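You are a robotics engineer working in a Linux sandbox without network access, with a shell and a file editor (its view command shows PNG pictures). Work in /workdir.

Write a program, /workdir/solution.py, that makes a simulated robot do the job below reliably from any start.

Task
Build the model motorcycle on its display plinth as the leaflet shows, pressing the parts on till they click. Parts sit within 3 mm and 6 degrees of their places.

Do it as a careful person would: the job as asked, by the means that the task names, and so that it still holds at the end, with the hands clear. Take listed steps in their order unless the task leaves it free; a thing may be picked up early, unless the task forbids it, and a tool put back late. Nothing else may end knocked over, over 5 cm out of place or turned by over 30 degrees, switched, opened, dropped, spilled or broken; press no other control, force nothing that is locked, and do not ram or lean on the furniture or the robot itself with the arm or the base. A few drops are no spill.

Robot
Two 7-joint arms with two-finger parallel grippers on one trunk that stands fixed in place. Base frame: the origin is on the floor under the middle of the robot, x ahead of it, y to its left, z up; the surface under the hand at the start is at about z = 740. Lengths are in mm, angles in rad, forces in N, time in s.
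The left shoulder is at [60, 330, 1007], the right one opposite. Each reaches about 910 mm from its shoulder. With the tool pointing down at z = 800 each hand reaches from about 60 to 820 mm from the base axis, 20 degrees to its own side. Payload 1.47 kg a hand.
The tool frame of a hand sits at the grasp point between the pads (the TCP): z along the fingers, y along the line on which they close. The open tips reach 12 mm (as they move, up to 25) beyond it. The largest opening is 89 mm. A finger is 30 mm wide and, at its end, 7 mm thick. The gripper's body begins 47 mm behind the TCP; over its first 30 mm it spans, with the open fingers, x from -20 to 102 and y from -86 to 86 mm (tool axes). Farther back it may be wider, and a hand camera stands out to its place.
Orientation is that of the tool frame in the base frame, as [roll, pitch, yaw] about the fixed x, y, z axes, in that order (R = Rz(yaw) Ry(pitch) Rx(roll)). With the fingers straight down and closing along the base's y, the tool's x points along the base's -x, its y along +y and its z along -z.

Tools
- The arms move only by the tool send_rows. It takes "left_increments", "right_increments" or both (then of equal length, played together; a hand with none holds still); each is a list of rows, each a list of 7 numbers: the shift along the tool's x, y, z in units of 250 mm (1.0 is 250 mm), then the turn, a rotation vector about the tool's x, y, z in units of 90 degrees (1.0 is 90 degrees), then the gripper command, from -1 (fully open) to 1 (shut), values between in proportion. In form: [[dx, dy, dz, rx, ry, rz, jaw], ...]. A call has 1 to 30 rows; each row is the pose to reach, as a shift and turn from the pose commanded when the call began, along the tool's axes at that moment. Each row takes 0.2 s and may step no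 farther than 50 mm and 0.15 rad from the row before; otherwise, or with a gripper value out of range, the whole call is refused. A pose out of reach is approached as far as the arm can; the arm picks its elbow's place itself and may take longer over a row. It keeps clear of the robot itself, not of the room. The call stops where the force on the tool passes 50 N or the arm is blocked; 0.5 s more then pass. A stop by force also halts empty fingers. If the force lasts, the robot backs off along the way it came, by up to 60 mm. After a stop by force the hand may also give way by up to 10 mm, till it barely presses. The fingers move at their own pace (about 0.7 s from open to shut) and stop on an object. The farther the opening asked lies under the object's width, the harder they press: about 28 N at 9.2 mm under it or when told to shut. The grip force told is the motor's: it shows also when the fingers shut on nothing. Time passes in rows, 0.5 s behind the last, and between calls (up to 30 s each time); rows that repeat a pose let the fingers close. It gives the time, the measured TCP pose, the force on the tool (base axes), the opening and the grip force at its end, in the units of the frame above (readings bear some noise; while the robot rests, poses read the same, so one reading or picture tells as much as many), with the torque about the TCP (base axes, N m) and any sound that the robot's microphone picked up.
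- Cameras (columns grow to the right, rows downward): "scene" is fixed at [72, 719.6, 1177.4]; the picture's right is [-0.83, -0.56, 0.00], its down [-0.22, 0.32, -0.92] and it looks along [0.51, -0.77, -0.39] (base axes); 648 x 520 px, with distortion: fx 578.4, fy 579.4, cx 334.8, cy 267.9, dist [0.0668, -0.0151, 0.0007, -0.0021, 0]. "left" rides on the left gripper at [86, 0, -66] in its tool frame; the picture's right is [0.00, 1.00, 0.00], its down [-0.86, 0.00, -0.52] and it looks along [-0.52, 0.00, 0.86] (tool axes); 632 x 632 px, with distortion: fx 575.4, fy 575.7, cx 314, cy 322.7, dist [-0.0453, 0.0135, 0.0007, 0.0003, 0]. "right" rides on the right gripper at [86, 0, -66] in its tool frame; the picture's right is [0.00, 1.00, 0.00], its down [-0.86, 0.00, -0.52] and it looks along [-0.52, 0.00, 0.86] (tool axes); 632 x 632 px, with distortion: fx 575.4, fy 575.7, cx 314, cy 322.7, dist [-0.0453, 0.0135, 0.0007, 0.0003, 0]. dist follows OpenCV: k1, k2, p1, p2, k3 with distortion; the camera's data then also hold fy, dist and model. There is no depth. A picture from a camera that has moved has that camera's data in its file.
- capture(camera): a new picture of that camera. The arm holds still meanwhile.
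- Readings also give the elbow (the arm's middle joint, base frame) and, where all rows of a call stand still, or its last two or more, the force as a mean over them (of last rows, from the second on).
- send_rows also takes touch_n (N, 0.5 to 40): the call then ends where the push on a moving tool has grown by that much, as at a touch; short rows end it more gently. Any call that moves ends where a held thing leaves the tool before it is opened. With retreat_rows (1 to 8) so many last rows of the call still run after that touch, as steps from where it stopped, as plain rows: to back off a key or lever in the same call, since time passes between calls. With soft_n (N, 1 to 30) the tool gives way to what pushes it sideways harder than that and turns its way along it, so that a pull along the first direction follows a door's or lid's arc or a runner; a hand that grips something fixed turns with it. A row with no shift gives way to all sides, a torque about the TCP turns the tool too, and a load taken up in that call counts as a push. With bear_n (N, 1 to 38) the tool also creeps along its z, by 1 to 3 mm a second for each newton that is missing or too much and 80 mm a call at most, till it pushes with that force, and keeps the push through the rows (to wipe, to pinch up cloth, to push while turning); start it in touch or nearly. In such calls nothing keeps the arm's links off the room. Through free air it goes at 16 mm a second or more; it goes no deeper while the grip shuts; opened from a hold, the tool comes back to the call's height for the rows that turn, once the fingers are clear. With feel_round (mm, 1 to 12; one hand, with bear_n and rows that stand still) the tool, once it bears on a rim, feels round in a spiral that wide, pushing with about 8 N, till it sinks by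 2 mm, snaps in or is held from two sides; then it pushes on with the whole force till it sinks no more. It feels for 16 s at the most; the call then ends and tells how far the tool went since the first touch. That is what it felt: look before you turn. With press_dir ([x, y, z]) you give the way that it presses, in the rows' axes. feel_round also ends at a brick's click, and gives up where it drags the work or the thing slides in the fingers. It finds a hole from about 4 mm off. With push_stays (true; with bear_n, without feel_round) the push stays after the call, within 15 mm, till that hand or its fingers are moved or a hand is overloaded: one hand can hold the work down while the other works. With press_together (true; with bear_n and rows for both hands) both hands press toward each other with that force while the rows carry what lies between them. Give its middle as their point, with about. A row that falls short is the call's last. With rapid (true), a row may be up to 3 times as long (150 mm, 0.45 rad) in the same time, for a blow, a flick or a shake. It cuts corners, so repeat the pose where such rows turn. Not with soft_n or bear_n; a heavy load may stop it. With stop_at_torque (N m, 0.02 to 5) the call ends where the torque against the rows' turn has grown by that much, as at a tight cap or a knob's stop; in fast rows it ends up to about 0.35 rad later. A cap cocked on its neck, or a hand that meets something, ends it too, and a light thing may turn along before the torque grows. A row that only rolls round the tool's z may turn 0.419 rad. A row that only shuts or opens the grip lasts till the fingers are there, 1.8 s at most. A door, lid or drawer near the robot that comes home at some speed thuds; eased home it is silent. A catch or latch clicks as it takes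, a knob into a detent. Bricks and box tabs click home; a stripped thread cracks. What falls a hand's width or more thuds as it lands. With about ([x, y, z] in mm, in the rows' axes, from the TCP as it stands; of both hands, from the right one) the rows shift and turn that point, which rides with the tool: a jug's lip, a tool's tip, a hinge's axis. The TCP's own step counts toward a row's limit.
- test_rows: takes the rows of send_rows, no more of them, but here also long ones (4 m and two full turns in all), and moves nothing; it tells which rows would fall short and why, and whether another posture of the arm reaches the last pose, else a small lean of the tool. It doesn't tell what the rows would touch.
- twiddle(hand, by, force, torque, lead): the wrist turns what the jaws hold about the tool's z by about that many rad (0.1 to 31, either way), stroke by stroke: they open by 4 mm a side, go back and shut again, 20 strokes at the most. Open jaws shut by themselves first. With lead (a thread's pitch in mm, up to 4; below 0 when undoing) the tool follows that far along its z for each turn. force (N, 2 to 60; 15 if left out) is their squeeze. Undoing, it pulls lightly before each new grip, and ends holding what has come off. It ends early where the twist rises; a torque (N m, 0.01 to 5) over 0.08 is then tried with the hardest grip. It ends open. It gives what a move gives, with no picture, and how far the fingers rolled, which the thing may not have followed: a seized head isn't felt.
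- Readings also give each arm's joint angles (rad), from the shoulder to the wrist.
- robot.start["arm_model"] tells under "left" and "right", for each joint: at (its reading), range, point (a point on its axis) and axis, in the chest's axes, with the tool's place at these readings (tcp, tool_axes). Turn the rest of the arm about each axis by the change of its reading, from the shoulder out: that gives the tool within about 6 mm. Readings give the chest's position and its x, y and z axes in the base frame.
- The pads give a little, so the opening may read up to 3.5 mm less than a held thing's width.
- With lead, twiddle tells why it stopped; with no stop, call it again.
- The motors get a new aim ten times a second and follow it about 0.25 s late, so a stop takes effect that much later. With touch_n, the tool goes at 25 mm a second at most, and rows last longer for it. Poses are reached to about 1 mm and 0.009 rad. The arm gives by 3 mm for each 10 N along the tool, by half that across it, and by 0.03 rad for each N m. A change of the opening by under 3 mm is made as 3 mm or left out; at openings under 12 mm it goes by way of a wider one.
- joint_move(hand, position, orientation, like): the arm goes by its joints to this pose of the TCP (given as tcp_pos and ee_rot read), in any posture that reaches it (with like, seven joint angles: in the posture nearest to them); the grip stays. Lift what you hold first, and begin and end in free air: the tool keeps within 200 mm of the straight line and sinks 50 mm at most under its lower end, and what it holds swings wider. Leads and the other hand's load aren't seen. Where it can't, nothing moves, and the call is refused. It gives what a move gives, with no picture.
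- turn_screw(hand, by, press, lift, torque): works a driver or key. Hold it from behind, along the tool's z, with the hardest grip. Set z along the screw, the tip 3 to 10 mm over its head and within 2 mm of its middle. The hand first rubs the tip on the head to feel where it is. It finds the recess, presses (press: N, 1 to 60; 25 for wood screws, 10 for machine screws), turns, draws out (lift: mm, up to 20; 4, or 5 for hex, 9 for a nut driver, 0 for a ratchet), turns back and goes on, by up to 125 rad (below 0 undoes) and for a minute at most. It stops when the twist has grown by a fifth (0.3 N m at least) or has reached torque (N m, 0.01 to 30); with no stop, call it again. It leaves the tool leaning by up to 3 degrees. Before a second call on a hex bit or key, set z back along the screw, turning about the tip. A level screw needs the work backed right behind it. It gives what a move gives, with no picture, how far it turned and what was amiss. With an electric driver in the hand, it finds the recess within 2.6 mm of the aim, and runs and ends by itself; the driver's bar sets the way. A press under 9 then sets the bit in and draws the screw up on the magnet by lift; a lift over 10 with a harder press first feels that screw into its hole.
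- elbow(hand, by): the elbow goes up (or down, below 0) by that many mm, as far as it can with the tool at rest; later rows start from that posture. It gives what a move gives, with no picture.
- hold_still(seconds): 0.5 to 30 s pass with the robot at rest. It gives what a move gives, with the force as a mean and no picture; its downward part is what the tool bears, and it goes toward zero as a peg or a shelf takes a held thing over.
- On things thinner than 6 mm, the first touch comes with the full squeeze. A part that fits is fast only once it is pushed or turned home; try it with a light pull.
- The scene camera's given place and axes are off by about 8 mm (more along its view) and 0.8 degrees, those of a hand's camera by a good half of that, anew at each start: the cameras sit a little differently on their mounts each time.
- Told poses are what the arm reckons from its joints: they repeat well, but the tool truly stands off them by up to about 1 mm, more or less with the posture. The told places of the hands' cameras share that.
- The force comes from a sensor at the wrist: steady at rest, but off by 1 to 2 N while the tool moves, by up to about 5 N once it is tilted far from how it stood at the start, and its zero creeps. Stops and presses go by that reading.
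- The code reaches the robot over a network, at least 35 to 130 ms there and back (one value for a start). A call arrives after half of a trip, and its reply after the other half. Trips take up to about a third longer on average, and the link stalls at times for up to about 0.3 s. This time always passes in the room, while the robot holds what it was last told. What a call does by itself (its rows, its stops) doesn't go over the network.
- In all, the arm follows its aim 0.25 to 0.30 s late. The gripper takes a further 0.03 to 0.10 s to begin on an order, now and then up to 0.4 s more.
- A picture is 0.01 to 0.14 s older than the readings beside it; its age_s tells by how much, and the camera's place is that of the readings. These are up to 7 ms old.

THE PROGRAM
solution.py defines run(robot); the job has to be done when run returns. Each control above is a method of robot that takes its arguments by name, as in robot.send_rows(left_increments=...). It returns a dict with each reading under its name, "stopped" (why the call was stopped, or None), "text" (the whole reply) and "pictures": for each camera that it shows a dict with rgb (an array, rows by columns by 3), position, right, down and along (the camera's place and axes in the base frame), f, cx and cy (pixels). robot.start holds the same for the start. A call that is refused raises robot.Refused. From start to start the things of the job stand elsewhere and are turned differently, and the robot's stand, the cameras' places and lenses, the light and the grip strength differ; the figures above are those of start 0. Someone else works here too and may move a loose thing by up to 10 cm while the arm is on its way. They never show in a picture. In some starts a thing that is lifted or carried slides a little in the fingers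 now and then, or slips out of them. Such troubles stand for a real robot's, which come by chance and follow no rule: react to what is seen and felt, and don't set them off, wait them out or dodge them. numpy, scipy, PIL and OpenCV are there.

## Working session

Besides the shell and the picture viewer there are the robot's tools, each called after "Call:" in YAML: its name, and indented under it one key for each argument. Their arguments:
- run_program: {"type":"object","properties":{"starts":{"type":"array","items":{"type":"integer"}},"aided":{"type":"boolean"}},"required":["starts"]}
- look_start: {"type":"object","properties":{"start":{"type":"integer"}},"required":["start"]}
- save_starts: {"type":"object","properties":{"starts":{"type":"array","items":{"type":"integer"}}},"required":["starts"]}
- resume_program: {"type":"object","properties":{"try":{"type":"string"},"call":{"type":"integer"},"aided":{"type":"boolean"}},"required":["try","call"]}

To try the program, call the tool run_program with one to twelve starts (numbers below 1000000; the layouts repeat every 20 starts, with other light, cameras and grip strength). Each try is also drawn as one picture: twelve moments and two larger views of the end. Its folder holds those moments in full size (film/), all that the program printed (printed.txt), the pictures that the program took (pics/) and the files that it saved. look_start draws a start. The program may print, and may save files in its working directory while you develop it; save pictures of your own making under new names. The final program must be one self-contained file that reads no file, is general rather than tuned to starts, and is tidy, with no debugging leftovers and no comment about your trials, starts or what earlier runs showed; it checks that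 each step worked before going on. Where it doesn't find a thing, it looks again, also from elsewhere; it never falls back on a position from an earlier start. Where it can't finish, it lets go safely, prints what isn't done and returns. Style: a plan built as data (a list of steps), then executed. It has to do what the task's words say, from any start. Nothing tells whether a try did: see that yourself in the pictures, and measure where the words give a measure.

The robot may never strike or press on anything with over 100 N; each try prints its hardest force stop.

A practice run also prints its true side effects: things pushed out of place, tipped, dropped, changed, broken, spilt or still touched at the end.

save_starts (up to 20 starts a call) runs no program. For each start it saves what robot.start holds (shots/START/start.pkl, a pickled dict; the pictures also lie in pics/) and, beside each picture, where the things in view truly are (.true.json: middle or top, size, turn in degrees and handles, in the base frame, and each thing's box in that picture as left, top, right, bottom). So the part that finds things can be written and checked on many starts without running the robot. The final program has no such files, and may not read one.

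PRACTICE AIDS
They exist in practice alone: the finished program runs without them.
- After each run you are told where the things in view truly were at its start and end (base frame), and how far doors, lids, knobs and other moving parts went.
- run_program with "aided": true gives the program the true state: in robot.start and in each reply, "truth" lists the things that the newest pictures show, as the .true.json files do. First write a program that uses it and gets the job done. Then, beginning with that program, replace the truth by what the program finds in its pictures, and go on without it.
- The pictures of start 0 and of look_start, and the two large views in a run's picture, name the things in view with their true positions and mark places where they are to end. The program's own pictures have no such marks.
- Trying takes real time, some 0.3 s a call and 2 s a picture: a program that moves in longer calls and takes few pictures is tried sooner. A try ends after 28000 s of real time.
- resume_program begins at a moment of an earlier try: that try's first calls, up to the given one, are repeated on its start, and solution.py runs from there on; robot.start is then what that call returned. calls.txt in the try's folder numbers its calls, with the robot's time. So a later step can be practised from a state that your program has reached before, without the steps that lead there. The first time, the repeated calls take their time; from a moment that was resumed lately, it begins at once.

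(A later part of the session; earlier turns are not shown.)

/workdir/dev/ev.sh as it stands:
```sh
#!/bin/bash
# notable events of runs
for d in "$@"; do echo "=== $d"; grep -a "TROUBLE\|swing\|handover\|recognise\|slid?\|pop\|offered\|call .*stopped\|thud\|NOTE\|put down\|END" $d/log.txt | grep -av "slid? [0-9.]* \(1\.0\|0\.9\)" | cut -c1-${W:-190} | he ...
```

Call:
run_program:
  starts: [120,121,122,123,124,125,126,127,128,129,130,131]

```text
start 120: the program ran to its end; ended at 821 s after 719 calls; force stops 0; side effects: none; picture: runs/042_start120/film.png
truly, at the start (base frame, mm): wide wheel middle [680.0, 328.0, 799.0], turned -84.0 degrees; narrow wheel middle [751.0, -308.0, 799.0], turned -84.0 degrees; finned cylinder middle [502.0, -491.0, 753.0], turned -172.0 degrees; finned cylinder middle [505.0, -199.0, 765.0], turned -84.0 degrees; pillion pad middle [476.0, 265.0, 752.0], turned -84.0 degrees; leather pannier middle [403.0, 353.0, 764.0], turned -84.0 degrees; leather pannier middle [413.0, 258.0, 764.0], turned -84.0 degrees; main frame middle [521.0, 101.0, 796.0], turned -84.0 degrees; engine block middle [548.0, -104.0, 771.0], turned -84.0 degrees; twin exhaust middle [440.0, 72.0, 778.0], turned -84.0 degrees; frame backbone middle [609.0, -342.0, 785.0], turned -84.0 degrees; rear fender middle [565.0, 320.0, 776.0], turned -84.0 degrees; painted tank middle [461.0, -103.0, 760.0], turned -84.0 degrees; rider saddle middle [465.0, 364.0, 752.0], turned -84.0 degrees; front fork middle [682.0, -346.0, 807.0], turned -84.0 degrees; round headlamp middle [502.0, -285.0, 771.0], turned -84.0 degrees
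truly, at the end (base frame, mm): wide wheel middle [640.0, 138.0, 815.0], turned -83.0 degrees; narrow wheel middle [671.0, -132.0, 815.0], turned -84.0 degrees; finned cylinder middle [654.0, 15.0, 843.0], turned 15.0 degrees; finned cylinder middle [659.0, -29.0, 843.0], turned -80.0 degrees; pillion pad middle [641.0, 129.0, 883.0], turned -84.0 degrees; leather pannier middle [600.0, 138.0, 844.0], turned -83.0 degrees; leather pannier middle [679.0, 147.0, 844.0], turned -84.0 degrees; main frame middle [649.0, 32.0, 832.0], turned -84.0 degrees; engine block middle [655.0, 11.0, 812.0], turned -83.0 degrees; twin exhaust middle [621.0, 42.0, 818.0], turned -83.0 degrees; frame backbone middle [656.0, -8.0, 886.0], turned -84.0 degrees; rear fender middle [640.0, 136.0, 853.0], turned -84.0 degrees; painted tank middle [658.0, -19.0, 898.0], turned -83.0 degrees; rider saddle middle [648.0, 68.0, 871.0], turned -84.0 degrees; front fork middle [669.0, -121.0, 865.0], turned -84.0 degrees; pullback handlebar middle [663.0, -68.0, 941.0], turned -84.0 degrees
The motorcycle is built.

start 121: the program ran to its end; ended at 620 s after 523 calls; force stops 0; side effects: none; picture: runs/042_start121/film.png
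truly, at the start (base frame, mm): wide wheel middle [598.0, 208.0, 799.0], turned -86.0 degrees; narrow wheel middle [643.0, -430.0, 799.0], turned -86.0 degrees; finned cylinder middle [464.0, -307.0, 765.0], turned -86.0 degrees; finned cylinder middle [402.0, -311.0, 765.0], turned -86.0 degrees; pillion pad middle [392.0, 154.0, 752.0], turned -86.0 degrees; leather pannier middle [322.0, 244.0, 764.0], turned -86.0 degrees; leather pannier middle [329.0, 150.0, 764.0], turned -86.0 degrees; main frame middle [430.0, -12.0, 796.0], turned -86.0 degrees; engine block middle [449.0, -218.0, 771.0], turned -86.0 degrees; twin exhaust middle [348.0, -38.0, 778.0], turned -86.0 degrees; frame backbone middle [499.0, -458.0, 785.0], turned -86.0 degrees; rear fender middle [483.0, 205.0, 776.0], turned -86.0 degrees; painted tank middle [362.0, -213.0, 760.0], turned -86.0 degrees; rider saddle middle [385.0, 253.0, 752.0], turned -86.0 degrees; front fork middle [572.0, -465.0, 807.0], turned -86.0 degrees; round headlamp middle [395.0, -397.0, 771.0], turned -86.0 degrees
truly, at the end (base frame, mm): wide wheel middle [553.0, 21.0, 815.0], turned -86.0 degrees; narrow wheel middle [571.0, -250.0, 815.0], turned -86.0 degrees; finned cylinder middle [561.0, -103.0, 843.0], turned -89.0 degrees; finned cylinder middle [564.0, -147.0, 843.0], turned -86.0 degrees; pillion pad middle [554.0, 12.0, 883.0], turned -86.0 degrees; leather pannier middle [512.0, 22.0, 844.0], turned -86.0 degrees; leather pannier middle [592.0, 27.0, 844.0], turned -86.0 degrees; main frame middle [557.0, -86.0, 832.0], turned -86.0 degrees; engine block middle [563.0, -107.0, 812.0], turned -86.0 degrees; twin exhaust middle [530.0, -75.0, 818.0], turned -86.0 degrees; frame backbone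 middle [563.0, -126.0, 886.0], turned -86.0 degrees; rear fender middle [553.0, 19.0, 853.0], turned -86.0 degrees; painted tank middle [564.0, -137.0, 898.0], turned -86.0 degrees; rider saddle middle [558.0, -49.0, 871.0], turned -86.0 degrees; front fork middle [571.0, -240.0, 865.0], turned -86.0 degrees; round headlamp middle [570.0, -228.0, 903.0], turned -88.0 degrees
The motorcycle is built.

start 122: the program ran to its end; ended at 766 s after 639 calls; force stops 0; side effects: none; picture: runs/042_start122/film.png
truly, at the start (base frame, mm): wide wheel middle [662.0, 174.0, 799.0], turned -93.0 degrees; narrow wheel middle [623.0, -465.0, 799.0], turned -93.0 degrees; finned cylinder middle [462.0, -319.0, 765.0], turned -93.0 degrees; finned cylinder middle [400.0, -316.0, 765.0], turned -93.0 degrees; pillion pad middle [450.0, 147.0, 752.0], turned -93.0 degrees; leather pannier middle [393.0, 246.0, 764.0], turned -93.0 degrees; leather pannier middle [387.0, 151.0, 764.0], turned -93.0 degrees; main frame middle [467.0, -22.0, 796.0], turned -93.0 degrees; engine block middle [458.0, -229.0, 771.0], turned -93.0 degrees; twin exhaust middle [382.0, -38.0, 778.0], turned -93.0 degrees; frame backbone middle [477.0, -474.0, 785.0], turned -93.0 degrees; rear fender middle [547.0, 185.0, 776.0], turned -93.0 degrees; painted tank middle [373.0, -213.0, 760.0], turned -93.0 degrees; rider saddle middle [456.0, 246.0, 752.0], turned -93.0 degrees; front fork middle [529.0, -484.0, 767.0], turned 26.0 degrees; round headlamp middle [382.0, -400.0, 771.0], turned -93.0 degrees
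truly, at the end (base frame, mm): wide wheel middle [593.0, -7.0, 815.0], turned -94.0 degrees; narrow wheel middle [576.0, -277.0, 815.0], turned -93.0 degrees; finned cylinder middle [585.0, -130.0, 843.0], turned -94.0 degrees; finned cylinder middle [583.0, -174.0, 843.0], turned -97.0 degrees; pillion pad middle [592.0, -15.0, 883.0], turned -93.0 degrees; leather pannier middle [553.0, 0.0, 844.0], turned -93.0 degrees; leather pannier middle [633.0, -4.0, 844.0], turned -94.0 degrees; main frame middle [583.0, -112.0, 832.0], turned -93.0 degrees; engine block middle [586.0, -134.0, 812.0], turned -94.0 degrees; twin exhaust middle [558.0, -98.0, 818.0], turned -93.0 degrees; frame backbone middle [584.0, -153.0, 886.0], turned -93.0 degrees; rear fender middle [593.0, -8.0, 853.0], turned -94.0 degrees; painted tank middle [583.0, -164.0, 898.0], turned -93.0 degrees; rider saddle middle [588.0, -76.0, 871.0], turned -93.0 degrees; front fork middle [577.0, -267.0, 865.0], turned -93.0 degrees; round headlamp middle [578.0, -255.0, 903.0], turned -93.0 degrees
The motorcycle is built.

start 123: the program ran to its end; ended at 843 s after 680 calls; force stops 0; side effects: none; picture: runs/042_start123/film.png
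truly, at the start (base frame, mm): wide wheel middle [671.0, 138.0, 799.0], turned -92.0 degrees; narrow wheel middle [643.0, -501.0, 799.0], turned -92.0 degrees; finned cylinder middle [479.0, -359.0, 765.0], turned -92.0 degrees; finned cylinder middle [417.0, -356.0, 765.0], turned -92.0 degrees; pillion pad middle [460.0, 107.0, 752.0], turned -92.0 degrees; leather pannier middle [401.0, 205.0, 764.0], turned -92.0 degrees; leather pannier middle [397.0, 110.0, 764.0], turned -92.0 degrees; main frame middle [479.0, -62.0, 796.0], turned -92.0 degrees; engine block middle [474.0, -269.0, 771.0], turned -92.0 degrees; twin exhaust middle [395.0, -78.0, 778.0], turned -92.0 degrees; frame backbone middle [498.0, -513.0, 785.0], turned -92.0 degrees; rear fender middle [556.0, 147.0, 776.0], turned -92.0 degrees; painted tank middle [389.0, -254.0, 760.0], turned -92.0 degrees; rider saddle middle [464.0, 206.0, 752.0], turned -92.0 degrees; front fork middle [569.0, -528.0, 807.0], turned -92.0 degrees; round headlamp middle [401.0, -440.0, 771.0], turned -92.0 degrees
truly, at the end (base frame, mm): wide wheel middle [605.0, -43.0, 815.0], turned -93.0 degrees; narrow wheel middle [592.0, -314.0, 815.0], turned -93.0 degrees; finned cylinder middle [599.0, -167.0, 843.0], turned -93.0 degrees; finned cylinder middle [597.0, -211.0, 843.0], turned -106.0 degrees; pillion pad middle [604.0, -52.0, 883.0], turned -92.0 degrees; leather pannier middle [564.0, -38.0, 844.0], turned -92.0 degrees; leather pannier middle [645.0, -41.0, 844.0], turned -92.0 degrees; main frame middle [597.0, -149.0, 832.0], turned -93.0 degrees; engine block middle [600.0, -171.0, 812.0], turned -93.0 degrees; twin exhaust middle [571.0, -135.0, 818.0], turned -92.0 degrees; frame backbone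 middle [598.0, -190.0, 886.0], turned -92.0 degrees; rear fender middle [604.0, -45.0, 853.0], turned -92.0 degrees; painted tank middle [597.0, -201.0, 898.0], turned -93.0 degrees; rider saddle middle [601.0, -113.0, 871.0], turned -94.0 degrees; front fork middle [593.0, -304.0, 865.0], turned -92.0 degrees; round headlamp middle [594.0, -292.0, 903.0], turned -92.0 degrees
The motorcycle is built.

start 124: the program ran to its end; ended at 662 s after 549 calls; force stops 0; side effects: none; picture: runs/042_start124/film.png
truly, at the start (base frame, mm): wide wheel middle [623.0, 313.0, 799.0], turned -84.0 degrees; narrow wheel middle [684.0, -324.0, 799.0], turned -84.0 degrees; finned cylinder middle [502.0, -206.0, 765.0], turned -84.0 degrees; finned cylinder middle [440.0, -212.0, 765.0], turned -84.0 degrees; pillion pad middle [417.0, 253.0, 752.0], turned -84.0 degrees; leather pannier middle [346.0, 342.0, 764.0], turned -84.0 degrees; leather pannier middle [355.0, 247.0, 764.0], turned -84.0 degrees; main frame middle [460.0, 88.0, 796.0], turned -84.0 degrees; engine block middle [484.0, -117.0, 771.0], turned -84.0 degrees; twin exhaust middle [379.0, 60.0, 778.0], turned -84.0 degrees; frame backbone middle [542.0, -355.0, 785.0], turned -84.0 degrees; rear fender middle [508.0, 306.0, 776.0], turned -84.0 degrees; painted tank middle [398.0, -114.0, 760.0], turned -84.0 degrees; rider saddle middle [408.0, 352.0, 752.0], turned -84.0 degrees; front fork middle [614.0, -361.0, 807.0], turned -84.0 degrees; round headlamp middle [435.0, -297.0, 771.0], turned -84.0 degrees
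truly, at the end (base frame, mm): wide wheel middle [583.0, 124.0, 815.0], turned -85.0 degrees; narrow wheel middle [608.0, -147.0, 815.0], turned -84.0 degrees; finned cylinder middle [594.0, 1.0, 843.0], turned -85.0 degrees; finned cylinder middle [598.0, -44.0, 843.0], turned -85.0 degrees; pillion pad middle [583.0, 115.0, 883.0], turned -84.0 degrees; leather pannier middle [542.0, 124.0, 844.0], turned -84.0 degrees; leather pannier middle [621.0, 132.0, 844.0], turned -85.0 degrees; main frame middle [589.0, 18.0, 832.0], turned -85.0 degrees; engine block middle [595.0, -3.0, 812.0], turned -85.0 degrees; twin exhaust middle [562.0, 28.0, 818.0], turned -84.0 degrees; frame backbone middle [596.0, -22.0, 886.0], turned -84.0 degrees; rear fender middle [583.0, 122.0, 853.0], turned -84.0 degrees; painted tank middle [597.0, -33.0, 898.0], turned -84.0 degrees; rider saddle middle [589.0, 54.0, 871.0], turned -85.0 degrees; front fork middle [607.0, -136.0, 865.0], turned -84.0 degrees; round headlamp middle [606.0, -124.0, 903.0], turned -84.0 degrees
The motorcycle is built.

start 125: the program ran to its end; ended at 693 s after 573 calls; force stops 0; side effects: none; picture: runs/042_start125/film.png
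truly, at the start (base frame, mm): wide wheel middle [632.0, 357.0, 799.0], turned -89.0 degrees; narrow wheel middle [642.0, -283.0, 799.0], turned -89.0 degrees; finned cylinder middle [470.0, -151.0, 765.0], turned -89.0 degrees; finned cylinder middle [408.0, -152.0, 765.0], turned -89.0 degrees; pillion pad middle [423.0, 314.0, 752.0], turned -89.0 degrees; leather pannier middle [359.0, 408.0, 764.0], turned -89.0 degrees; leather pannier middle [360.0, 313.0, 764.0], turned -89.0 degrees; main frame middle [453.0, 146.0, 796.0], turned -89.0 degrees; engine block middle [460.0, -61.0, 771.0], turned -89.0 degrees; twin exhaust middle [369.0, 124.0, 778.0], turned -89.0 degrees; frame backbone middle [497.0, -303.0, 785.0], turned -89.0 degrees; rear fender middle [517.0, 359.0, 776.0], turned -89.0 degrees; painted tank middle [374.0, -51.0, 760.0], turned -89.0 degrees; rider saddle middle [421.0, 413.0, 752.0], turned -89.0 degrees; front fork middle [570.0, -314.0, 807.0], turned -89.0 degrees; round headlamp middle [396.0, -237.0, 771.0], turned -89.0 degrees
truly, at the end (base frame, mm): wide wheel middle [578.0, 170.0, 815.0], turned -89.0 degrees; narrow wheel middle [582.0, -101.0, 815.0], turned -89.0 degrees; finned cylinder middle [580.0, 47.0, 843.0], turned -89.0 degrees; finned cylinder middle [581.0, 2.0, 843.0], turned -92.0 degrees; pillion pad middle [578.0, 162.0, 883.0], turned -89.0 degrees; leather pannier middle [538.0, 174.0, 844.0], turned -89.0 degrees; leather pannier middle [618.0, 175.0, 844.0], turned -89.0 degrees; main frame middle [577.0, 64.0, 832.0], turned -89.0 degrees; engine block middle [581.0, 42.0, 812.0], turned -89.0 degrees; twin exhaust middle [550.0, 76.0, 818.0], turned -89.0 degrees; frame backbone middle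 [580.0, 24.0, 886.0], turned -89.0 degrees; rear fender middle [578.0, 169.0, 853.0], turned -89.0 degrees; painted tank middle [580.0, 12.0, 898.0], turned -89.0 degrees; rider saddle middle [579.0, 100.0, 871.0], turned -89.0 degrees; front fork middle [582.0, -91.0, 865.0], turned -89.0 degrees; pullback handlebar middle [581.0, -37.0, 941.0], turned -89.0 degrees
The motorcycle is built.

start 126: the program ran to its end; ended at 794 s after 628 calls; force stops 0; side effects: none; picture: runs/042_start126/film.png
truly, at the start (base frame, mm): wide wheel middle [639.0, 373.0, 799.0], turned -12.0 degrees; narrow wheel middle [631.0, -414.0, 799.0], turned 86.0 degrees; finned cylinder middle [455.0, -208.0, 765.0], turned -89.0 degrees; finned cylinder middle [393.0, -209.0, 765.0], turned -89.0 degrees; pillion pad middle [407.0, 256.0, 752.0], turned -89.0 degrees; leather pannier middle [342.0, 350.0, 764.0], turned -89.0 degrees; leather pannier middle [344.0, 255.0, 764.0], turned -89.0 degrees; main frame middle [437.0, 88.0, 796.0], turned -89.0 degrees; engine block middle [444.0, -118.0, 771.0], turned -89.0 degrees; twin exhaust middle [354.0, 67.0, 778.0], turned -89.0 degrees; frame backbone middle [483.0, -360.0, 785.0], turned -89.0 degrees; rear fender middle [501.0, 302.0, 776.0], turned -89.0 degrees; painted tank middle [358.0, -109.0, 760.0], turned -89.0 degrees; rider saddle middle [405.0, 355.0, 752.0], turned -89.0 degrees; front fork middle [555.0, -372.0, 807.0], turned -89.0 degrees; round headlamp middle [381.0, -294.0, 771.0], turned -89.0 degrees
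truly, at the end (base frame, mm): wide wheel middle [561.0, 115.0, 815.0], turned 91.0 degrees; narrow wheel middle [566.0, -157.0, 815.0], turned 91.0 degrees; finned cylinder middle [563.0, -9.0, 843.0], turned -90.0 degrees; finned cylinder middle [564.0, -54.0, 843.0], turned -86.0 degrees; pillion pad middle [562.0, 106.0, 883.0], turned -89.0 degrees; leather pannier middle [522.0, 118.0, 844.0], turned -90.0 degrees; leather pannier middle [602.0, 118.0, 844.0], turned -90.0 degrees; main frame middle [560.0, 8.0, 832.0], turned -89.0 degrees; engine block middle [564.0, -14.0, 812.0], turned -89.0 degrees; twin exhaust middle [534.0, 20.0, 818.0], turned -89.0 degrees; frame backbone middle [564.0, -32.0, 886.0], turned -89.0 degrees; rear fender middle [562.0, 112.0, 853.0], turned -90.0 degrees; painted tank middle [564.0, -44.0, 898.0], turned -89.0 degrees; rider saddle middle [563.0, 44.0, 871.0], turned -90.0 degrees; front fork middle [565.0, -147.0, 865.0], turned -90.0 degrees; pullback handlebar middle [565.0, -93.0, 941.0], turned -90.0 degrees
The motorcycle is built.

start 127: the program ran to its end; ended at 699 s after 582 calls; force stops 0; side effects: none; picture: runs/042_start127/film.png
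truly, at the start (base frame, mm): wide wheel middle [596.0, 321.0, 799.0], turned -86.0 degrees; narrow wheel middle [642.0, -318.0, 799.0], turned -86.0 degrees; finned cylinder middle [463.0, -195.0, 765.0], turned -86.0 degrees; finned cylinder middle [401.0, -200.0, 765.0], turned -86.0 degrees; pillion pad middle [389.0, 266.0, 752.0], turned -86.0 degrees; leather pannier middle [320.0, 356.0, 764.0], turned -86.0 degrees; leather pannier middle [327.0, 261.0, 764.0], turned -86.0 degrees; main frame middle [428.0, 100.0, 796.0], turned -86.0 degrees; engine block middle [447.0, -106.0, 771.0], turned -86.0 degrees; twin exhaust middle [347.0, 74.0, 778.0], turned -86.0 degrees; frame backbone middle [499.0, -346.0, 785.0], turned -86.0 degrees; rear fender middle [481.0, 317.0, 776.0], turned -86.0 degrees; painted tank middle [361.0, -101.0, 760.0], turned -86.0 degrees; rider saddle middle [382.0, 364.0, 752.0], turned -86.0 degrees; front fork middle [596.0, -381.0, 774.0], turned -69.0 degrees; round headlamp middle [394.0, -285.0, 771.0], turned -86.0 degrees
truly, at the end (base frame, mm): wide wheel middle [551.0, 132.0, 815.0], turned -86.0 degrees; narrow wheel middle [570.0, -139.0, 815.0], turned -86.0 degrees; finned cylinder middle [560.0, 9.0, 843.0], turned -85.0 degrees; finned cylinder middle [563.0, -36.0, 843.0], turned -70.0 degrees; pillion pad middle [552.0, 123.0, 883.0], turned -86.0 degrees; leather pannier middle [511.0, 134.0, 844.0], turned -86.0 degrees; leather pannier middle [591.0, 139.0, 844.0], turned -86.0 degrees; main frame middle [556.0, 26.0, 832.0], turned -86.0 degrees; engine block middle [561.0, 4.0, 812.0], turned -86.0 degrees; twin exhaust middle [529.0, 37.0, 818.0], turned -86.0 degrees; frame backbone middle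 [562.0, -14.0, 886.0], turned -86.0 degrees; rear fender middle [551.0, 130.0, 853.0], turned -86.0 degrees; painted tank middle [563.0, -26.0, 898.0], turned -86.0 degrees; rider saddle middle [556.0, 62.0, 871.0], turned -86.0 degrees; front fork middle [570.0, -128.0, 865.0], turned -86.0 degrees; round headlamp middle [569.0, -116.0, 903.0], turned -87.0 degrees
The motorcycle is built.

start 128: the program ran to its end; ended at 725 s after 581 calls; force stops 0; side effects: none; picture: runs/042_start128/film.png
truly, at the start (base frame, mm): wide wheel middle [626.0, 376.0, 799.0], turned -85.0 degrees; narrow wheel middle [685.0, -261.0, 799.0], turned -85.0 degrees; finned cylinder middle [504.0, -142.0, 765.0], turned -85.0 degrees; finned cylinder middle [442.0, -148.0, 765.0], turned -85.0 degrees; pillion pad middle [420.0, 317.0, 752.0], turned -85.0 degrees; leather pannier middle [349.0, 406.0, 764.0], turned -85.0 degrees; leather pannier middle [358.0, 311.0, 764.0], turned -85.0 degrees; main frame middle [463.0, 152.0, 796.0], turned -85.0 degrees; engine block middle [486.0, -53.0, 771.0], turned -85.0 degrees; twin exhaust middle [382.0, 124.0, 778.0], turned -85.0 degrees; frame backbone middle [569.0, -351.0, 753.0], turned 92.0 degrees; rear fender middle [511.0, 370.0, 776.0], turned -85.0 degrees; painted tank middle [400.0, -51.0, 760.0], turned -85.0 degrees; rider saddle middle [411.0, 416.0, 752.0], turned -85.0 degrees; front fork middle [616.0, -298.0, 807.0], turned -85.0 degrees; round headlamp middle [437.0, -234.0, 771.0], turned -85.0 degrees
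truly, at the end (base frame, mm): wide wheel middle [585.0, 186.0, 815.0], turned -85.0 degrees; narrow wheel middle [611.0, -84.0, 815.0], turned -85.0 degrees; finned cylinder middle [597.0, 63.0, 843.0], turned -85.0 degrees; finned cylinder middle [601.0, 19.0, 843.0], turned -82.0 degrees; pillion pad middle [586.0, 178.0, 883.0], turned -85.0 degrees; leather pannier middle [545.0, 187.0, 844.0], turned -85.0 degrees; leather pannier middle [625.0, 194.0, 844.0], turned -85.0 degrees; main frame middle [592.0, 81.0, 832.0], turned -85.0 degrees; engine block middle [598.0, 59.0, 812.0], turned -85.0 degrees; twin exhaust middle [565.0, 91.0, 818.0], turned -85.0 degrees; frame backbone middle [599.0, 40.0, 886.0], turned -85.0 degrees; rear fender middle [586.0, 185.0, 853.0], turned -85.0 degrees; painted tank middle [600.0, 29.0, 898.0], turned -85.0 degrees; rider saddle middle [592.0, 117.0, 871.0], turned -86.0 degrees; front fork middle [609.0, -73.0, 865.0], turned -85.0 degrees; round headlamp middle [608.0, -61.0, 903.0], turned -85.0 degrees
The motorcycle is built.

start 129: the program ran to its end; ended at 598 s after 495 calls; force stops 0; side effects: none; picture: runs/042_start129/film.png
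truly, at the start (base frame, mm): wide wheel middle [572.0, 215.0, 799.0], turned -90.0 degrees; narrow wheel middle [571.0, -425.0, 799.0], turned -90.0 degrees; finned cylinder middle [401.0, -290.0, 765.0], turned -90.0 degrees; finned cylinder middle [339.0, -290.0, 765.0], turned -90.0 degrees; pillion pad middle [362.0, 175.0, 752.0], turned -90.0 degrees; leather pannier middle [299.0, 270.0, 764.0], turned -90.0 degrees; leather pannier middle [299.0, 175.0, 764.0], turned -90.0 degrees; main frame middle [388.0, 7.0, 796.0], turned -90.0 degrees; engine block middle [392.0, -200.0, 771.0], turned -90.0 degrees; twin exhaust middle [305.0, -13.0, 778.0], turned -90.0 degrees; frame backbone middle [426.0, -443.0, 785.0], turned -90.0 degrees; rear fender middle [457.0, 219.0, 776.0], turned -90.0 degrees; painted tank middle [306.0, -189.0, 760.0], turned -90.0 degrees; rider saddle middle [362.0, 274.0, 752.0], turned -90.0 degrees; front fork middle [498.0, -455.0, 807.0], turned -90.0 degrees; round headlamp middle [326.0, -374.0, 771.0], turned -90.0 degrees
truly, at the end (base frame, mm): wide wheel middle [513.0, 30.0, 815.0], turned -90.0 degrees; narrow wheel middle [513.0, -242.0, 815.0], turned -90.0 degrees; finned cylinder middle [513.0, -93.0, 843.0], turned -89.0 degrees; finned cylinder middle [513.0, -138.0, 843.0], turned -93.0 degrees; pillion pad middle [514.0, 21.0, 883.0], turned -90.0 degrees; leather pannier middle [474.0, 34.0, 844.0], turned -90.0 degrees; leather pannier middle [554.0, 34.0, 844.0], turned -90.0 degrees; main frame middle [510.0, -76.0, 832.0], turned -90.0 degrees; engine block middle [514.0, -98.0, 812.0], turned -90.0 degrees; twin exhaust middle [484.0, -63.0, 818.0], turned -90.0 degrees; frame backbone middle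 [513.0, -117.0, 886.0], turned -90.0 degrees; rear fender middle [514.0, 28.0, 853.0], turned -90.0 degrees; painted tank middle [513.0, -128.0, 898.0], turned -90.0 degrees; rider saddle middle [514.0, -40.0, 871.0], turned -90.0 degrees; front fork middle [513.0, -231.0, 865.0], turned -90.0 degrees; round headlamp middle [513.0, -219.0, 903.0], turned -90.0 degrees
The motorcycle is built.

start 130: the program ran to its end; ended at 657 s after 532 calls; force stops 0; side effects: none; picture: runs/042_start130/film.png
truly, at the start (base frame, mm): wide wheel middle [638.0, 204.0, 799.0], turned -89.0 degrees; narrow wheel middle [653.0, -436.0, 799.0], turned -89.0 degrees; finned cylinder middle [480.0, -305.0, 765.0], turned -89.0 degrees; finned cylinder middle [418.0, -306.0, 765.0], turned -89.0 degrees; pillion pad middle [429.0, 159.0, 752.0], turned -89.0 degrees; leather pannier middle [364.0, 253.0, 764.0], turned -89.0 degrees; leather pannier middle [366.0, 158.0, 764.0], turned -89.0 degrees; main frame middle [460.0, -9.0, 796.0], turned -89.0 degrees; engine block middle [469.0, -215.0, 771.0], turned -89.0 degrees; twin exhaust middle [377.0, -31.0, 778.0], turned -89.0 degrees; frame backbone middle [508.0, -457.0, 785.0], turned -89.0 degrees; rear fender middle [523.0, 205.0, 776.0], turned -89.0 degrees; painted tank middle [382.0, -206.0, 760.0], turned -89.0 degrees; rider saddle middle [426.0, 258.0, 752.0], turned -89.0 degrees; front fork middle [580.0, -468.0, 807.0], turned -89.0 degrees; round headlamp middle [407.0, -391.0, 771.0], turned -89.0 degrees
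truly, at the end (base frame, mm): wide wheel middle [583.0, 19.0, 815.0], turned -89.0 degrees; narrow wheel middle [590.0, -253.0, 815.0], turned -89.0 degrees; finned cylinder middle [586.0, -105.0, 843.0], turned -89.0 degrees; finned cylinder middle [587.0, -150.0, 843.0], turned -91.0 degrees; pillion pad middle [583.0, 10.0, 883.0], turned -88.0 degrees; leather pannier middle [543.0, 22.0, 844.0], turned -89.0 degrees; leather pannier middle [623.0, 23.0, 844.0], turned -89.0 degrees; main frame middle [583.0, -88.0, 832.0], turned -89.0 degrees; engine block middle [587.0, -110.0, 812.0], turned -89.0 degrees; twin exhaust middle [556.0, -76.0, 818.0], turned -89.0 degrees; frame backbone middle [587.0, -128.0, 886.0], turned -89.0 degrees; rear fender middle [583.0, 16.0, 853.0], turned -89.0 degrees; painted tank middle [587.0, -140.0, 898.0], turned -89.0 degrees; rider saddle middle [585.0, -52.0, 871.0], turned -88.0 degrees; front fork middle [589.0, -243.0, 865.0], turned -89.0 degrees; round headlamp middle [589.0, -230.0, 903.0], turned -90.0 degrees
The motorcycle is built.

start 131: the program ran to its end; ended at 721 s after 610 calls; force stops 0; side effects: none; picture: runs/042_start131/film.png
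truly, at the start (base frame, mm): wide wheel middle [537.0, 342.0, 799.0], turned -89.0 degrees; narrow wheel middle [547.0, -298.0, 799.0], turned -89.0 degrees; finned cylinder middle [375.0, -166.0, 765.0], turned -89.0 degrees; finned cylinder middle [313.0, -167.0, 765.0], turned -89.0 degrees; pillion pad middle [327.0, 299.0, 752.0], turned -89.0 degrees; leather pannier middle [263.0, 392.0, 764.0], turned -89.0 degrees; leather pannier middle [264.0, 297.0, 764.0], turned -89.0 degrees; main frame middle [357.0, 131.0, 796.0], turned -89.0 degrees; engine block middle [365.0, -76.0, 771.0], turned -89.0 degrees; twin exhaust middle [274.0, 109.0, 778.0], turned -89.0 degrees; frame backbone middle [403.0, -318.0, 785.0], turned -89.0 degrees; rear fender middle [422.0, 344.0, 776.0], turned -89.0 degrees; painted tank middle [278.0, -66.0, 760.0], turned -89.0 degrees; rider saddle middle [326.0, 398.0, 752.0], turned -89.0 degrees; front fork middle [475.0, -329.0, 807.0], turned -89.0 degrees; round headlamp middle [301.0, -252.0, 771.0], turned -89.0 degrees
truly, at the end (base frame, mm): wide wheel middle [482.0, 154.0, 815.0], turned -89.0 degrees; narrow wheel middle [486.0, -118.0, 815.0], turned -89.0 degrees; finned cylinder middle [485.0, 30.0, 843.0], turned -90.0 degrees; finned cylinder middle [485.0, -14.0, 843.0], turned -92.0 degrees; pillion pad middle [483.0, 145.0, 883.0], turned -89.0 degrees; leather pannier middle [443.0, 158.0, 844.0], turned -89.0 degrees; leather pannier middle [523.0, 159.0, 844.0], turned -89.0 degrees; main frame middle [481.0, 48.0, 832.0], turned -89.0 degrees; engine block middle [486.0, 26.0, 812.0], turned -89.0 degrees; twin exhaust middle [455.0, 60.0, 818.0], turned -90.0 degrees; frame backbone middle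 [485.0, 7.0, 886.0], turned -89.0 degrees; rear fender middle [483.0, 152.0, 853.0], turned -89.0 degrees; painted tank middle [485.0, -4.0, 898.0], turned -89.0 degrees; rider saddle middle [484.0, 84.0, 872.0], turned -91.0 degrees; front fork middle [487.0, -107.0, 865.0], turned -89.0 degrees; round headlamp middle [486.0, -95.0, 903.0], turned -90.0 degrees
Not done: a clip sprang open and was not heard to take again
```

```bash
cd /workdir; cp -r src /tmp/src_042; N=30 W=170 dev/ev.sh runs/042_start*
```

```text
=== runs/042_start120
46 54s recognise rear cylinder 140 False 150 0.05 [ 184.34 -109.97   21.24] [0.   0.05 1.  ]
46 54s recognise rear cylinder 140 True 289 0.05 [ 184.31 -109.92   21.33] [0.   0.04 1.  ]
55 82s recognise rear cylinder 140 False 150 0.04 [ 183.15 -111.99   20.47] [0.03 0.   1.  ]
82 98s recognise rear cylinder 140 False 150 0.04 [ 184.34 -113.47   21.48] [-0.01  0.    1.  ]
91 110s recognise rear cylinder 140 False 150 0.03 [ 184.54 -108.92   19.73] [-0.01  0.01  1.  ]
134 135s recognise rear cylinder 140 False 150 0.81 [ 473.35 -206.99    5.76] [-0.76  0.65  0.05]
143 145s recognise rear cylinder 14 False 150 0.8 [ 474.48 -208.23    5.96] [-0.78  0.62  0.06]
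211 230s TROUBLE the engine is not where it seemed to be
220 238s recognise engine 140 False 468 0.79 [ 46.01 -89.72  25.31] [ 0.01 -0.    1.  ]
232 249s recognise engine 14 False 468 0.73 [ 45.99 -89.69  25.46] [0. 0. 1.]
287 307s swing right [ -12.71    0.45  144.99   -0.43 -136.15   -0.17] False
382 418s swing right [ 407.36 -343.62  259.52   41.32  175.19    0.  ] False
388 418s swing right [ 407.36 -343.62  259.52   41.32  175.19    0.  ] False
394 418s swing right [ 407.36 -343.62  259.52   41.32  175.19    0.  ] True
484 527s slid? 4.64 1.32 0.67 [ 0.31  0.61 -1.38 -0.17  2.28  0.32]
487 530s slid? 6.52 1.1 0.75 [ 0.81 -0.02 -0.22  0.44 -2.38 -0.4 ]
617 698s slid? 1.73 5.0 0.76 [-0.11  0.05  5.4   0.04 -0.02  0.18]
719 821s END ['snap', 'snap', 'snap', 'snap', 'snap', 'snap', 'snap', 'snap', 'snap', 'snap'] 0 []
=== runs/042_start121
39 40s swing left [-320.04   60.16  162.7  -180.     -0.11   -0.  ] False
191 223s slid? 9.86 1.11 0.83 [-0.2   0.62 -0.61  3.38 -0.32  0.39]
284 326s slid? 1.6 4.48 0.73 [ 1.57  0.34 -2.44 -0.01  0.46 -0.2 ]
523 620s END ['snap', 'snap', 'snap', 'snap', 'snap', 'snap', 'snap', 'snap', 'snap', 'snap'] 0 []
=== runs/042_start122
45 50s recognise fork 140 False 570 0.75 [345.06 -32.32  21.63] [-0.11  0.99 -0.06]
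54 62s recognise fork 14 False 570 0.72 [345.17 -32.4   21.45] [-0.11  0.99 -0.06]
196 232s TROUBLE the exhaust missed its pegs
296 362s swing left [ -74.4     0.48  177.58 -179.77   -0.11   -0.25] False
343 418s slid? 6.34 1.16 0.7 [ 1.33  0.21 -1.98  0.33  0.32  0.11]
391 471s handover right cost 200.0 46 [-164.12  -82.77  207.82  -89.91   98.36  -20.85] [-108.79  -82.07  200.   -149.59  -14.87   62.95]
399 488s offered [ 0.93  0.16  0.16  0.13 -0.37  0.  ] 0.9
401 489s offered [ 0.2   0.03 -0.    0.01 -0.08  0.09] 0.9
415 501s swing left [ 73.82   0.61 208.09 173.63   0.07  46.87] False
427 501s swing left [ 73.82   0.61 208.09 173.63   0.07  46.87] False
522 631s slid? 7.28 1.1 0.71 [-0.23  0.11 -0.72  0.11 -1.03 -0.14]
524 634s slid? 6.85 1.11 0.69 [-0.3  -0.   -0.88  0.13 -1.15 -0.03]
621 751s swing left [ -57.1  -104.89  269.33 -122.05  122.05   10.68] False
626 753s swing left [ -57.1  -104.89  269.33 -122.05  122.05   10.68] False
632 759s swing left [ -57.1  -104.89  269.33 -122.05  122.05   10.68] True
637 764s TROUBLE the left hand does not get to where it is needed
639 766s END ['snap', 'snap', 'snap', 'snap', 'snap', 'snap', 'snap', 'snap', 'snap', 'snap'] 0 []
=== runs/042_start123
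6 4s swing right [ 204.97  -76.13  218.25   -0.   -150.     -0.  ] False
50 62s    call send_rows {} {'stopped': 'stopped in row 2 (left hand): the held thing left the tool; the commanded pose is now the measured one'}
50 62s TROUBLE the wide wheel slipped out of the fingers
63 74s recognise wide wheel 140 False 120 0.9 [-319.67   60.45   52.84] [0.02 0.   1.  ]
78 84s recognise wide wheel 14 False 120 0.87 [-319.67   60.49   52.86] [-0.02  0.    1.  ]
112 129s    call send_rows {} {'stopped': 'stopped in row 7 (right hand): the held thing left the tool; the commanded pose is now the measured one'}
113 130s TROUBLE the frame slipped out of the fingers
122 138s recognise frame 140 False 616 0.89 [-107.25 -129.69   23.69] [-0.06  0.95 -0.31]
132 155s recognise frame 14 False 616 0.88 [-107.32 -129.77   23.97] [-0.06  0.95 -0.31]
135 155s swing right [ 271.45 -226.19  261.06  179.29   15.96    0.  ] False
141 155s swing right [ 271.45 -226.19  261.06  179.29   15.96    0.  ] False
147 155s swing right [ 271.45 -226.19  261.06  179.29   15.96    0.  ] True
161 186s handover left cost 40.99 63.0 [-156.91 -100.61  156.57  114.98  -94.96  -61.58] [-193.07  -69.5   186.27  -89.02   99.02  -21.07]
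167 197s offered [-0.09 -0.02  0.02  0.08  0.04 -0.12] 0.85
169 199s offered [-0.08 -0.01  0.12 -0.04  0.18 -0.03] 0.84
178 211s handover right cost 68.0 47.6 [-199.78  -98.14  261.57   10.5   108.21   20.15] [-149.37  -71.74  223.98 -134.24  -17.68   96.33]
183 215s swing left [-418.45 -126.64  315.37   10.55  108.54   20.16] False
190 227s offered [-0.14  0.28 -0.41  0.31  0.06  0.05] 0.82
192 228s offered [ 0.08 -0.   -0.13 -0.03 -0.22  0.01] 0.86
367 447s swing left [-127.11    0.66  174.4  -179.97   -0.35   -0.55] False
667 825s swing left [ -61.84 -105.04  270.64 -122.05  122.05   10.68] False
672 827s swing left [ -61.84 -105.04  270.64 -122.05  122.05   10.68] False
680 843s END ['snap', 'snap', 'snap', 'snap', 'snap', 'snap', 'snap', 'snap', 'snap', 'snap'] 0 []
=== runs/042_start124
38 39s swing left [-320.05   60.17  162.7  -180.     -0.12   -0.  ] False
260 302s slid? 2.88 2.7 0.85 [-2.69  0.06 -0.28  0.32 -4.43 -0.13]
299 345s slid? 2.8 2.43 0.7 [ 1.8   0.21 -2.19  0.17  0.48 -0.24]
549 662s END ['snap', 'snap', 'snap', 'snap', 'snap', 'snap', 'snap', 'snap', 'snap', 'snap'] 0 []
=== runs/042_start125
89 99s swing left [ -7.4   -0.12  94.26  -0.03 179.99   0.06] False
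573 693s END ['snap', 'snap', 'snap', 'snap', 'snap', 'snap', 'snap', 'snap', 'snap', 'snap'] 0 []
=== runs/042_start126
44 50s recognise wide wheel 140 False 120 0.9 [-393.06   84.18   53.18] [ 0. -0.  1.]
59 63s recognise wide wheel 14 False 120 0.93 [-393.05   84.18   53.09] [-0.02  0.    1.  ]
70 76s recognise narrow wheel 140 False 117 0.88 [394.05  62.96  53.39] [-0.02  0.01  1.  ]
79 88s recognise narrow wheel 14 False 117 0.91 [394.13  63.09  53.25] [ 0.01 -0.    1.  ]
338 400s slid? 3.24 2.15 0.71 [ 2.62 -0.02 -2.13  0.1   0.45 -0.41]
504 619s TROUBLE the right pannier is not where it seemed to be
513 628s recognise right pannier 140 False 240 0.82 [-348.31 -127.35   18.27] [0.01 0.01 1.  ]
522 637s recognise right pannier 14 False 240 0.75 [-348.25 -127.24   18.43] [0. 0. 1.]
536 656s TROUBLE the plinth is no longer where it was
551 674s recognise plinth 140 False 306 0.74 [ 0.43  1.63 24.67] [-0. -0.  1.]
564 702s recognise plinth 14 False 306 0.82 [ 0.4   1.63 24.72] [-0. -0.  1.]
628 794s END ['snap', 'snap', 'snap', 'snap', 'snap', 'snap', 'snap', 'snap', 'snap', 'snap'] 0 []
=== runs/042_start127
45 52s recognise fork 140 False 570 0.74 [379.93   9.48  28.73] [ 0.87 -0.1   0.48]
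54 66s recognise fork 14 False 570 0.77 [380.07   9.34  28.7 ] [ 0.87 -0.1   0.48]
307 358s slid? 6.48 1.11 0.75 [ 0.98  0.58 -0.98  1.    0.55 -0.48]
353 408s handover right cost 200.0 46 [ -48.71  -75.39  280.62 -149.99   15.41  -63.43] [  32.18  -72.95  258.12    4.76 -133.97  -25.51]
359 419s offered [ 0.85 -0.76 -1.07 -0.37 -0.36  0.05] 0.82
361 421s offered [ 0.1   0.18 -0.15  0.21 -0.06 -0.2 ] 0.86
461 555s TROUBLE the handlebar missed its pegs
496 601s TROUBLE the right pannier is not where it seemed to be
505 609s recognise right pannier 140 False 240 0.77 [-349.01 -152.31   18.52] [0.   0.01 1.  ]
514 618s recognise right pannier 14 False 240 0.77 [-348.96 -152.21   18.67] [-0.    0.01  1.  ]
582 699s END ['snap', 'snap', 'snap', 'snap', 'snap', 'snap', 'snap', 'snap', 'snap', 'snap'] 0 []
=== runs/042_start128
48 57s recognise backbone 140 False 744 0.86 [398.95 -64.25   7.21] [-0.    1.    0.01]
57 69s recognise backbone 14 False 744 0.86 [398.97 -64.32   7.2 ] [ 0.  1. -0.]
212 260s handover right cost 20.0 14 [  23.61 -118.71  167.37  -82.85  105.48  -24.71] [  65.97  -41.21  183.36  109.85 -104.5   -64.14]
220 274s slid? 0.19 61.78 0.85 [  1.39  -2.08   1.     1.01 -11.91  -1.43]
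220 274s offered [ -0.79 -14.5   -4.19   1.17   1.62 -11.91] 0.85
222 277s offered [ 0.45 -0.14  0.81 -0.27 -0.27 -0.04] 0.87
236 289s swing left [  25.72   -0.21  184.72 -179.9     0.17   -0.49] False
581 725s END ['snap', 'snap', 'snap', 'snap', 'snap', 'snap', 'snap', 'snap', 'snap', 'snap'] 0 []
=== runs/042_start129
38 40s swing left [-320.04   60.13  162.69 -179.99   -0.04   -0.  ] False
264 311s slid? 4.02 1.9 0.71 [ 2.59  0.43 -2.26  0.06  0.52 -0.37]
495 598s END ['snap', 'snap', 'snap', 'snap', 'snap', 'snap', 'snap', 'snap', 'snap', 'snap'] 0 []
=== runs/042_start130
37 40s swing left [-320.08   60.19  162.7   180.      0.11    0.  ] False
272 329s    call send_rows {} {'heard': 'pop'}
294 353s slid? 3.88 1.81 0.69 [ 1.43  0.62 -2.25 -0.37  0.14 -0.32]
532 657s END ['snap', 'snap', 'snap', 'snap', 'snap', 'snap', 'pop', 'snap', 'snap', 'snap', 'snap', 'snap'] 0 []
=== runs/042_start131
59 66s TROUBLE the frame is not where it seemed to be
68 74s recognise frame 140 False 616 0.86 [-180.85 -132.62   50.01] [0. 0. 1.]
77 88s recognise frame 14 False 616 0.88 [-180.85 -132.62   50.02] [ 0. -0.  1.]
315 372s    call send_rows {} {'heard': 'pop'}
326 383s    call send_rows {} {'heard': 'pop'}
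382 451s slid? 5.65 1.3 0.69 [ 1.66 -0.29 -1.67 -0.18  0.76 -0.35]
385 454s slid? 0.25 28.72 0.71 [-0.76 -0.37  5.54  0.18  0.53 -2.14]
511 604s slid? 1.77 4.35 0.76 [ 0.03  0.55  4.99  0.66  0.09 -0.28]
610 721s END ['snap', 'snap', 'snap', 'snap', 'snap', 'snap', 'pop', 'snap', 'pop', 'snap', 'snap', 'snap', 'snap'] 1 ['a clip sprang open and was not heard to take again
```

```bash
cd /workdir && grep -a "##### saddle" -A125 runs/042_start131/log.txt | grep -av "== saved" | cut -c1-150 | awk '!s[$0]++' | head -120
```

```text
276 331s ##### saddle 0
279 334s laid left cost 20.0 [-0.01  0.01 -0.    0.   -0.02 -0.04] 0.93
282 338s grasped 49.9 50 28.0 [ 0.54 -0.29 -0.21  0.32 -0.12 -0.29]
284 340s inhand [ 0.58 -0.43 -0.51  0.03 -0.34 -0.1 ] 0.85 plinth [ 0.27 -0.09 -0.03] 0.0
287 343s inhand [ 0.19 -0.06 -0.15  0.02 -0.08  0.04] 0.82 plinth [ 0.36 -0.07 -0.04] 0.78
287 343s at [ 0.8  -1.6  43.9  -0.15 -0.06 -0.43]
289 345s inhand [ 0.09 -0.01 -0.12 -0.03  0.05  0.03] 0.79 plinth [ 0.38 -0.08 -0.09] 0.78
289 345s at [-0.08  0.2  16.33  0.24 -0.33  0.09]
290 346s height [ 0.79  0.15  8.09 -0.17 -0.05  0.2 ] [0. 0. 0.]
291 347s height [ 0.18 -0.01  4.19 -0.05 -0.05  0.09] [ 2.79 -0.64 -1.  ]
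291 347s    push 9 [ 2.79 -0.64 -1.  ] 0.0 [0. 0.]
292 348s    push 9 [ 2.8  -0.45  3.8 ] 2.2 [-0.11 -0.3 ]
293 349s    push 9 [-0.5  -1.11  9.8 ] 2.4 [-0.01 -0.2 ]
293 349s height [ 0.17 -0.12  1.79  0.12 -0.05  0.2 ] [-0.5  -1.11  9.8 ]
293 349s    push 27.9 [-0.5  -1.11  9.8 ] 0.0 [0. 0.]
294 350s    push 27.9 [-0.59 -0.62 16.2 ] 0.2 [0.1 0.2]
295 351s    push 27.9 [-0.58 -0.02 17.9 ] 2.1 [0.3 0.3]
296 352s    push 27.9 [-2.49 -1.4  23.8 ] 3.2 [0.2 0.2]
297 353s    push 27.9 [-1.67 -0.41 25.3 ] 3.5 [0.2 0.2]
298 354s    push 27.9 [-1.36  0.38 28.2 ] 4.0 [0.3 0.2]
298 354s    push 0 [-1.36  0.38 28.2 ] 0.0 [0. 0.]
299 355s    push 0 [ 1.9  -0.54  5.9 ] -3.1 [-1.1  -0.39]
300 356s    push 0 [2.4  0.16 1.  ] -3.7 [-1.21 -0.99]
303 359s after [ 0.68  0.21  1.75  0.15 -0.31 -1.13] 0.84 plinth [ 0.4  -0.09 -0.1 ]
309 365s touch [-0.08 -0.4  -1.14  0.07 -0.18  0.18]
309 365s    push 45 [-0.4   0.01  0.4 ] 0.0 [0. 0.]
310 366s    push 45 [-1.1 -0.2  7.2] 0.3 [ 0.1 -0. ]
311 367s    push 45 [-2.6  -0.88 14.7 ] 0.6 [ 0.1 -0.1]
312 368s    push 45 [-4.21 -1.77 22.1 ] 0.9 [ 0.1 -0. ]
313 369s    push 45 [-2.29 -0.31 26.5 ] 1.3 [-0.1 -0.1]
314 370s    call send_rows {} {'heard': 'snap'}
314 370s    push 45 [-2.08 -0.12 31.6 ] 2.0 [-0.21 -0.29]
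315 372s    call send_rows {} {'heard': 'pop'}
321 377s touch [ 0.62 -0.49  0.16  0.13 -0.18 -0.45]
321 377s    push 45 [-0.3 -0.2  0.1] 0.0 [0. 0.]
322 378s    push 45 [-1.1 -0.2  7.3] 0.28 [-0.21 -0.4 ]
323 379s    push 45 [-2.5  -0.69 14.9 ] 0.4 [-0.01 -0.4 ]
324 380s    push 45 [-4.93 -2.66 23.  ] 0.52 [ 0.2 -0.3]
325 381s    call send_rows {} {'heard': 'snap'}
325 381s    push 45 [-5.39 -0.77 28.3 ] 0.55 [ 0.49 -0.41]
326 383s    call send_rows {} {'heard': 'pop'}
332 391s touch [ 0.17  0.76 -0.31 -0.26 -0.19 -0.06]
332 391s    push 45 [0.  0.2 0.4] 0.0 [0. 0.]
333 392s    push 45 [-1.52 -1.89  9.  ] 0.2 [-0.1  0.1]
334 392s    push 45 [-2.33 -3.2  19.5 ] 0.3 [-0.2  0.1]
335 394s    push 45 [-3.25 -4.29 26.2 ] 0.4 [-0.1  0.2]
336 394s    push 45 [-3.13 -3.1  31.8 ] 0.4 [-0.2  0.1]
337 395s    push 45 [-4.04 -4.   38.1 ] 0.5 [-0.2  0.1]
338 396s    push 45 [-4.33 -3.91 46.1 ] 0.5 [-0.2  0.1]
347 409s touch [-0.33  1.08  0.83 -0.13 -0.06  0.04]
347 409s    push 45 [0.4  0.29 0.9 ] 0.0 [0. 0.]
348 410s    push 45 [1.3  0.57 5.9 ] 0.0 [ 0.1 -0.1]
349 411s    push 45 [ 1.97 -0.85 13.1 ] 0.1 [ 0.1 -0.1]
350 412s    push 45 [ 2.44 -2.06 18.6 ] 0.1 [ 0.1 -0.2]
351 413s    push 45 [ 2.63 -2.67 22.7 ] 0.1 [ 0.1 -0.2]
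352 414s    push 45 [ 1.64 -1.17 27.4 ] 0.1 [ 0.19 -0.4 ]
353 415s    push 45 [ 1.43 -1.47 31.3 ] 0.2 [ 0.19 -0.4 ]
354 416s    push 45 [ 1.22 -1.77 35.4 ] 0.2 [ 0.19 -0.4 ]
355 417s    push 45 [ 1.62 -1.18 39.4 ] 0.2 [ 0.29 -0.5 ]
356 418s    push 45 [ 1.71 -1.69 43.5 ] 0.1 [ 0.19 -0.8 ]
365 430s touch [ 0.24 -0.12 -0.71 -0.03  0.04  0.22]
365 430s    push 45 [-0.59  0.41  0.5 ] 0.0 [0. 0.]
366 431s    push 45 [-2.52 -1.68  9.4 ] 0.2 [-0.  -0.1]
367 432s    push 45 [-5.74 -3.35 19.1 ] 0.41 [ 0.1 -0.2]
368 433s    push 45 [-7.76 -5.43 28.5 ] 0.51 [ 0.1 -0.2]
369 434s    push 45 [-7.65 -4.54 34.2 ] 0.56 [ 0.6  -0.01]
370 435s    push 45 [-7.93 -3.95 40.6 ] 0.66 [ 0.6  -0.21]
371 436s    push 45 [-6.81 -2.27 43.6 ] 0.76 [ 0.6  -0.21]
372 438s ##### tank 0
377 444s laid right cost 0.0 [ 0.82  0.11 -0.06 -0.01 -0.07 -0.7 ] 0.75
380 449s grasped 55.7 55 27.5 [ 0.21  0.11  0.14  0.02 -0.21  0.14]
382 451s slid? 5.65 1.3 0.69 [ 1.66 -0.29 -1.67 -0.18  0.76 -0.35]
382 451s inhand [ 1.45 -0.35 -1.66 -0.18  0.76 -0.36] 0.68 plinth [ 0.4  -0.09 -0.1 ] 0.0
385 454s slid? 0.25 28.72 0.71 [-0.76 -0.37  5.54  0.18  0.53 -2.14]
385 454s inhand [-0.89 -0.32  5.54  0.18  0.53 -2.14] 0.71 plinth [ 0.34 -0.01  0.08] 0.89
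385 454s at [ 1.34 -1.27 55.84 -0.33  0.66  1.93]
387 456s inhand [ 0.11  0.04 -0.06 -0.03 -0.1  -0.12] 0.75 plinth [0.3  0.   0.09] 0.91
387 456s at [ 0.2   0.25 17.37  0.3  -0.03  0.22]
388 458s height [ 0.27  0.4   7.65 -0.11 -0.18 -0.08] [0. 0. 0.]
389 460s height [-0.33 -0.11  1.65 -0.11 -0.18  0.04] [ 0.09 -0.5   0.3 ]
389 460s    push 9 [ 0.09 -0.5   0.3 ] 0.0 [0. 0.]
390 460s    push 9 [ 0.38 -1.21  5.8 ] 0.2 [ 0.1 -0. ]
391 462s    push 9 [ 0.2  -0.01  8.3 ] 0.3 [ 0.1 -0.2]
391 462s height [-0.28 -0.16  1.36  0.19 -0.08 -0.07] [ 0.2  -0.01  8.3 ]
391 462s    push 25.2 [ 0.2  -0.01  8.3 ] 0.0 [0. 0.]
392 462s    push 25.2 [ 1.67 -1.93 14.4 ] 0.1 [-0.3  0.1]
393 463s    push 25.2 [ 0.97 -2.03 19.8 ] 0.6 [-0.2 -0.1]
394 464s    call send_rows {} {'heard': 'snap'}
394 464s    push 25.2 [ 0.08 -1.22 23.9 ] 1.2 [-0.1 -0.2]
394 464s    push 0 [ 0.08 -1.22 23.9 ] 0.0 [0. 0.]
395 465s    push 0 [-3.45  3.54  3.8 ] -0.1 [-0.  -0.1]
398 468s after [-0.8   0.09  0.78  0.05 -1.03 -0.03] 0.85 plinth [0.69 0.   0.13]
398 468s ##### narrow wheel 0
401 472s laid right cost 0.0 [-0.13  0.17  0.02  0.11 -0.    0.11] 0.92
404 476s grasped 24.0 23.2 28.1 [-0.1  -0.21  0.07 -0.25  0.44 -0.3 ]
406 477s inhand [-0.21 -0.54 -0.25 -0.13  0.01 -0.1 ] 0.88 plinth [0.69 0.   0.13] 0.0
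409 480s inhand [-0.07 -0.01 -0.    0.01  0.03  0.  ] 0.83 plinth [ 0.57  0.39 -0.02] 0.86
409 480s at [ 16.3   -0.55 119.69  -0.13  -0.18  -0.02]
411 482s inhand [-0.12  0.06  0.06  0.23 -0.05 -0.01] 0.77 plinth [0.35 0.32 0.03] 0.92
411 482s at [18.57  0.84 23.96 -0.41 -0.26 -0.04]
412 484s height [-0.19 -1.27 21.96 -0.12  0.14 -0.04] [0. 0. 0.]
413 486s height [ 0.13  0.35 12.46  0.23 -0.15 -0.04] [-0.3 -0.2 -0.4]
413 486s    push 9 [-0.3 -0.2 -0.4] 0.0 [0. 0.]
414 487s    push 9 [-0.3  0.3 -0.3] 4.1 [ 0.18 -1.1 ]
415 488s    push 9 [-0.1  0.1 -0.4] 8.1 [ 0.28 -1.1 ]
416 489s    push 9 [1.13 2.18 1.8 ] 11.3 [ 0.87 -2.01]
417 490s    push 9 [ 0.5  -0.01  8.1 ] 12.4 [ 0.67 -1.6 ]
417 490s height [ 0.39 -0.75  0.06  0.51  0.08  0.07] [ 0.5  -0.01  8.1 ]
417 490s    push 0 [ 0.5  -0.01  8.1 ] 0.0 [0. 0.]
418 490s    push 0 [-0.27  1.8   0.9 ] 0.0 [ 0.2 -0.1]
421 493s after [ 0.48  0.01 -0.67  0.11 -0.07  0.39] 0.76 plinth [ 0.32  0.56 -0.04]
421 493s ##### fork 0
424 496s laid right cost 0.0 [ 0.07 -0.01 -0.04 -0.04  0.05  0.15] 0.75
427 500s grasped 45.6 46 27.9 [-0.18 -0.3  -0.55 -0.04  0.22 -0.08]
```

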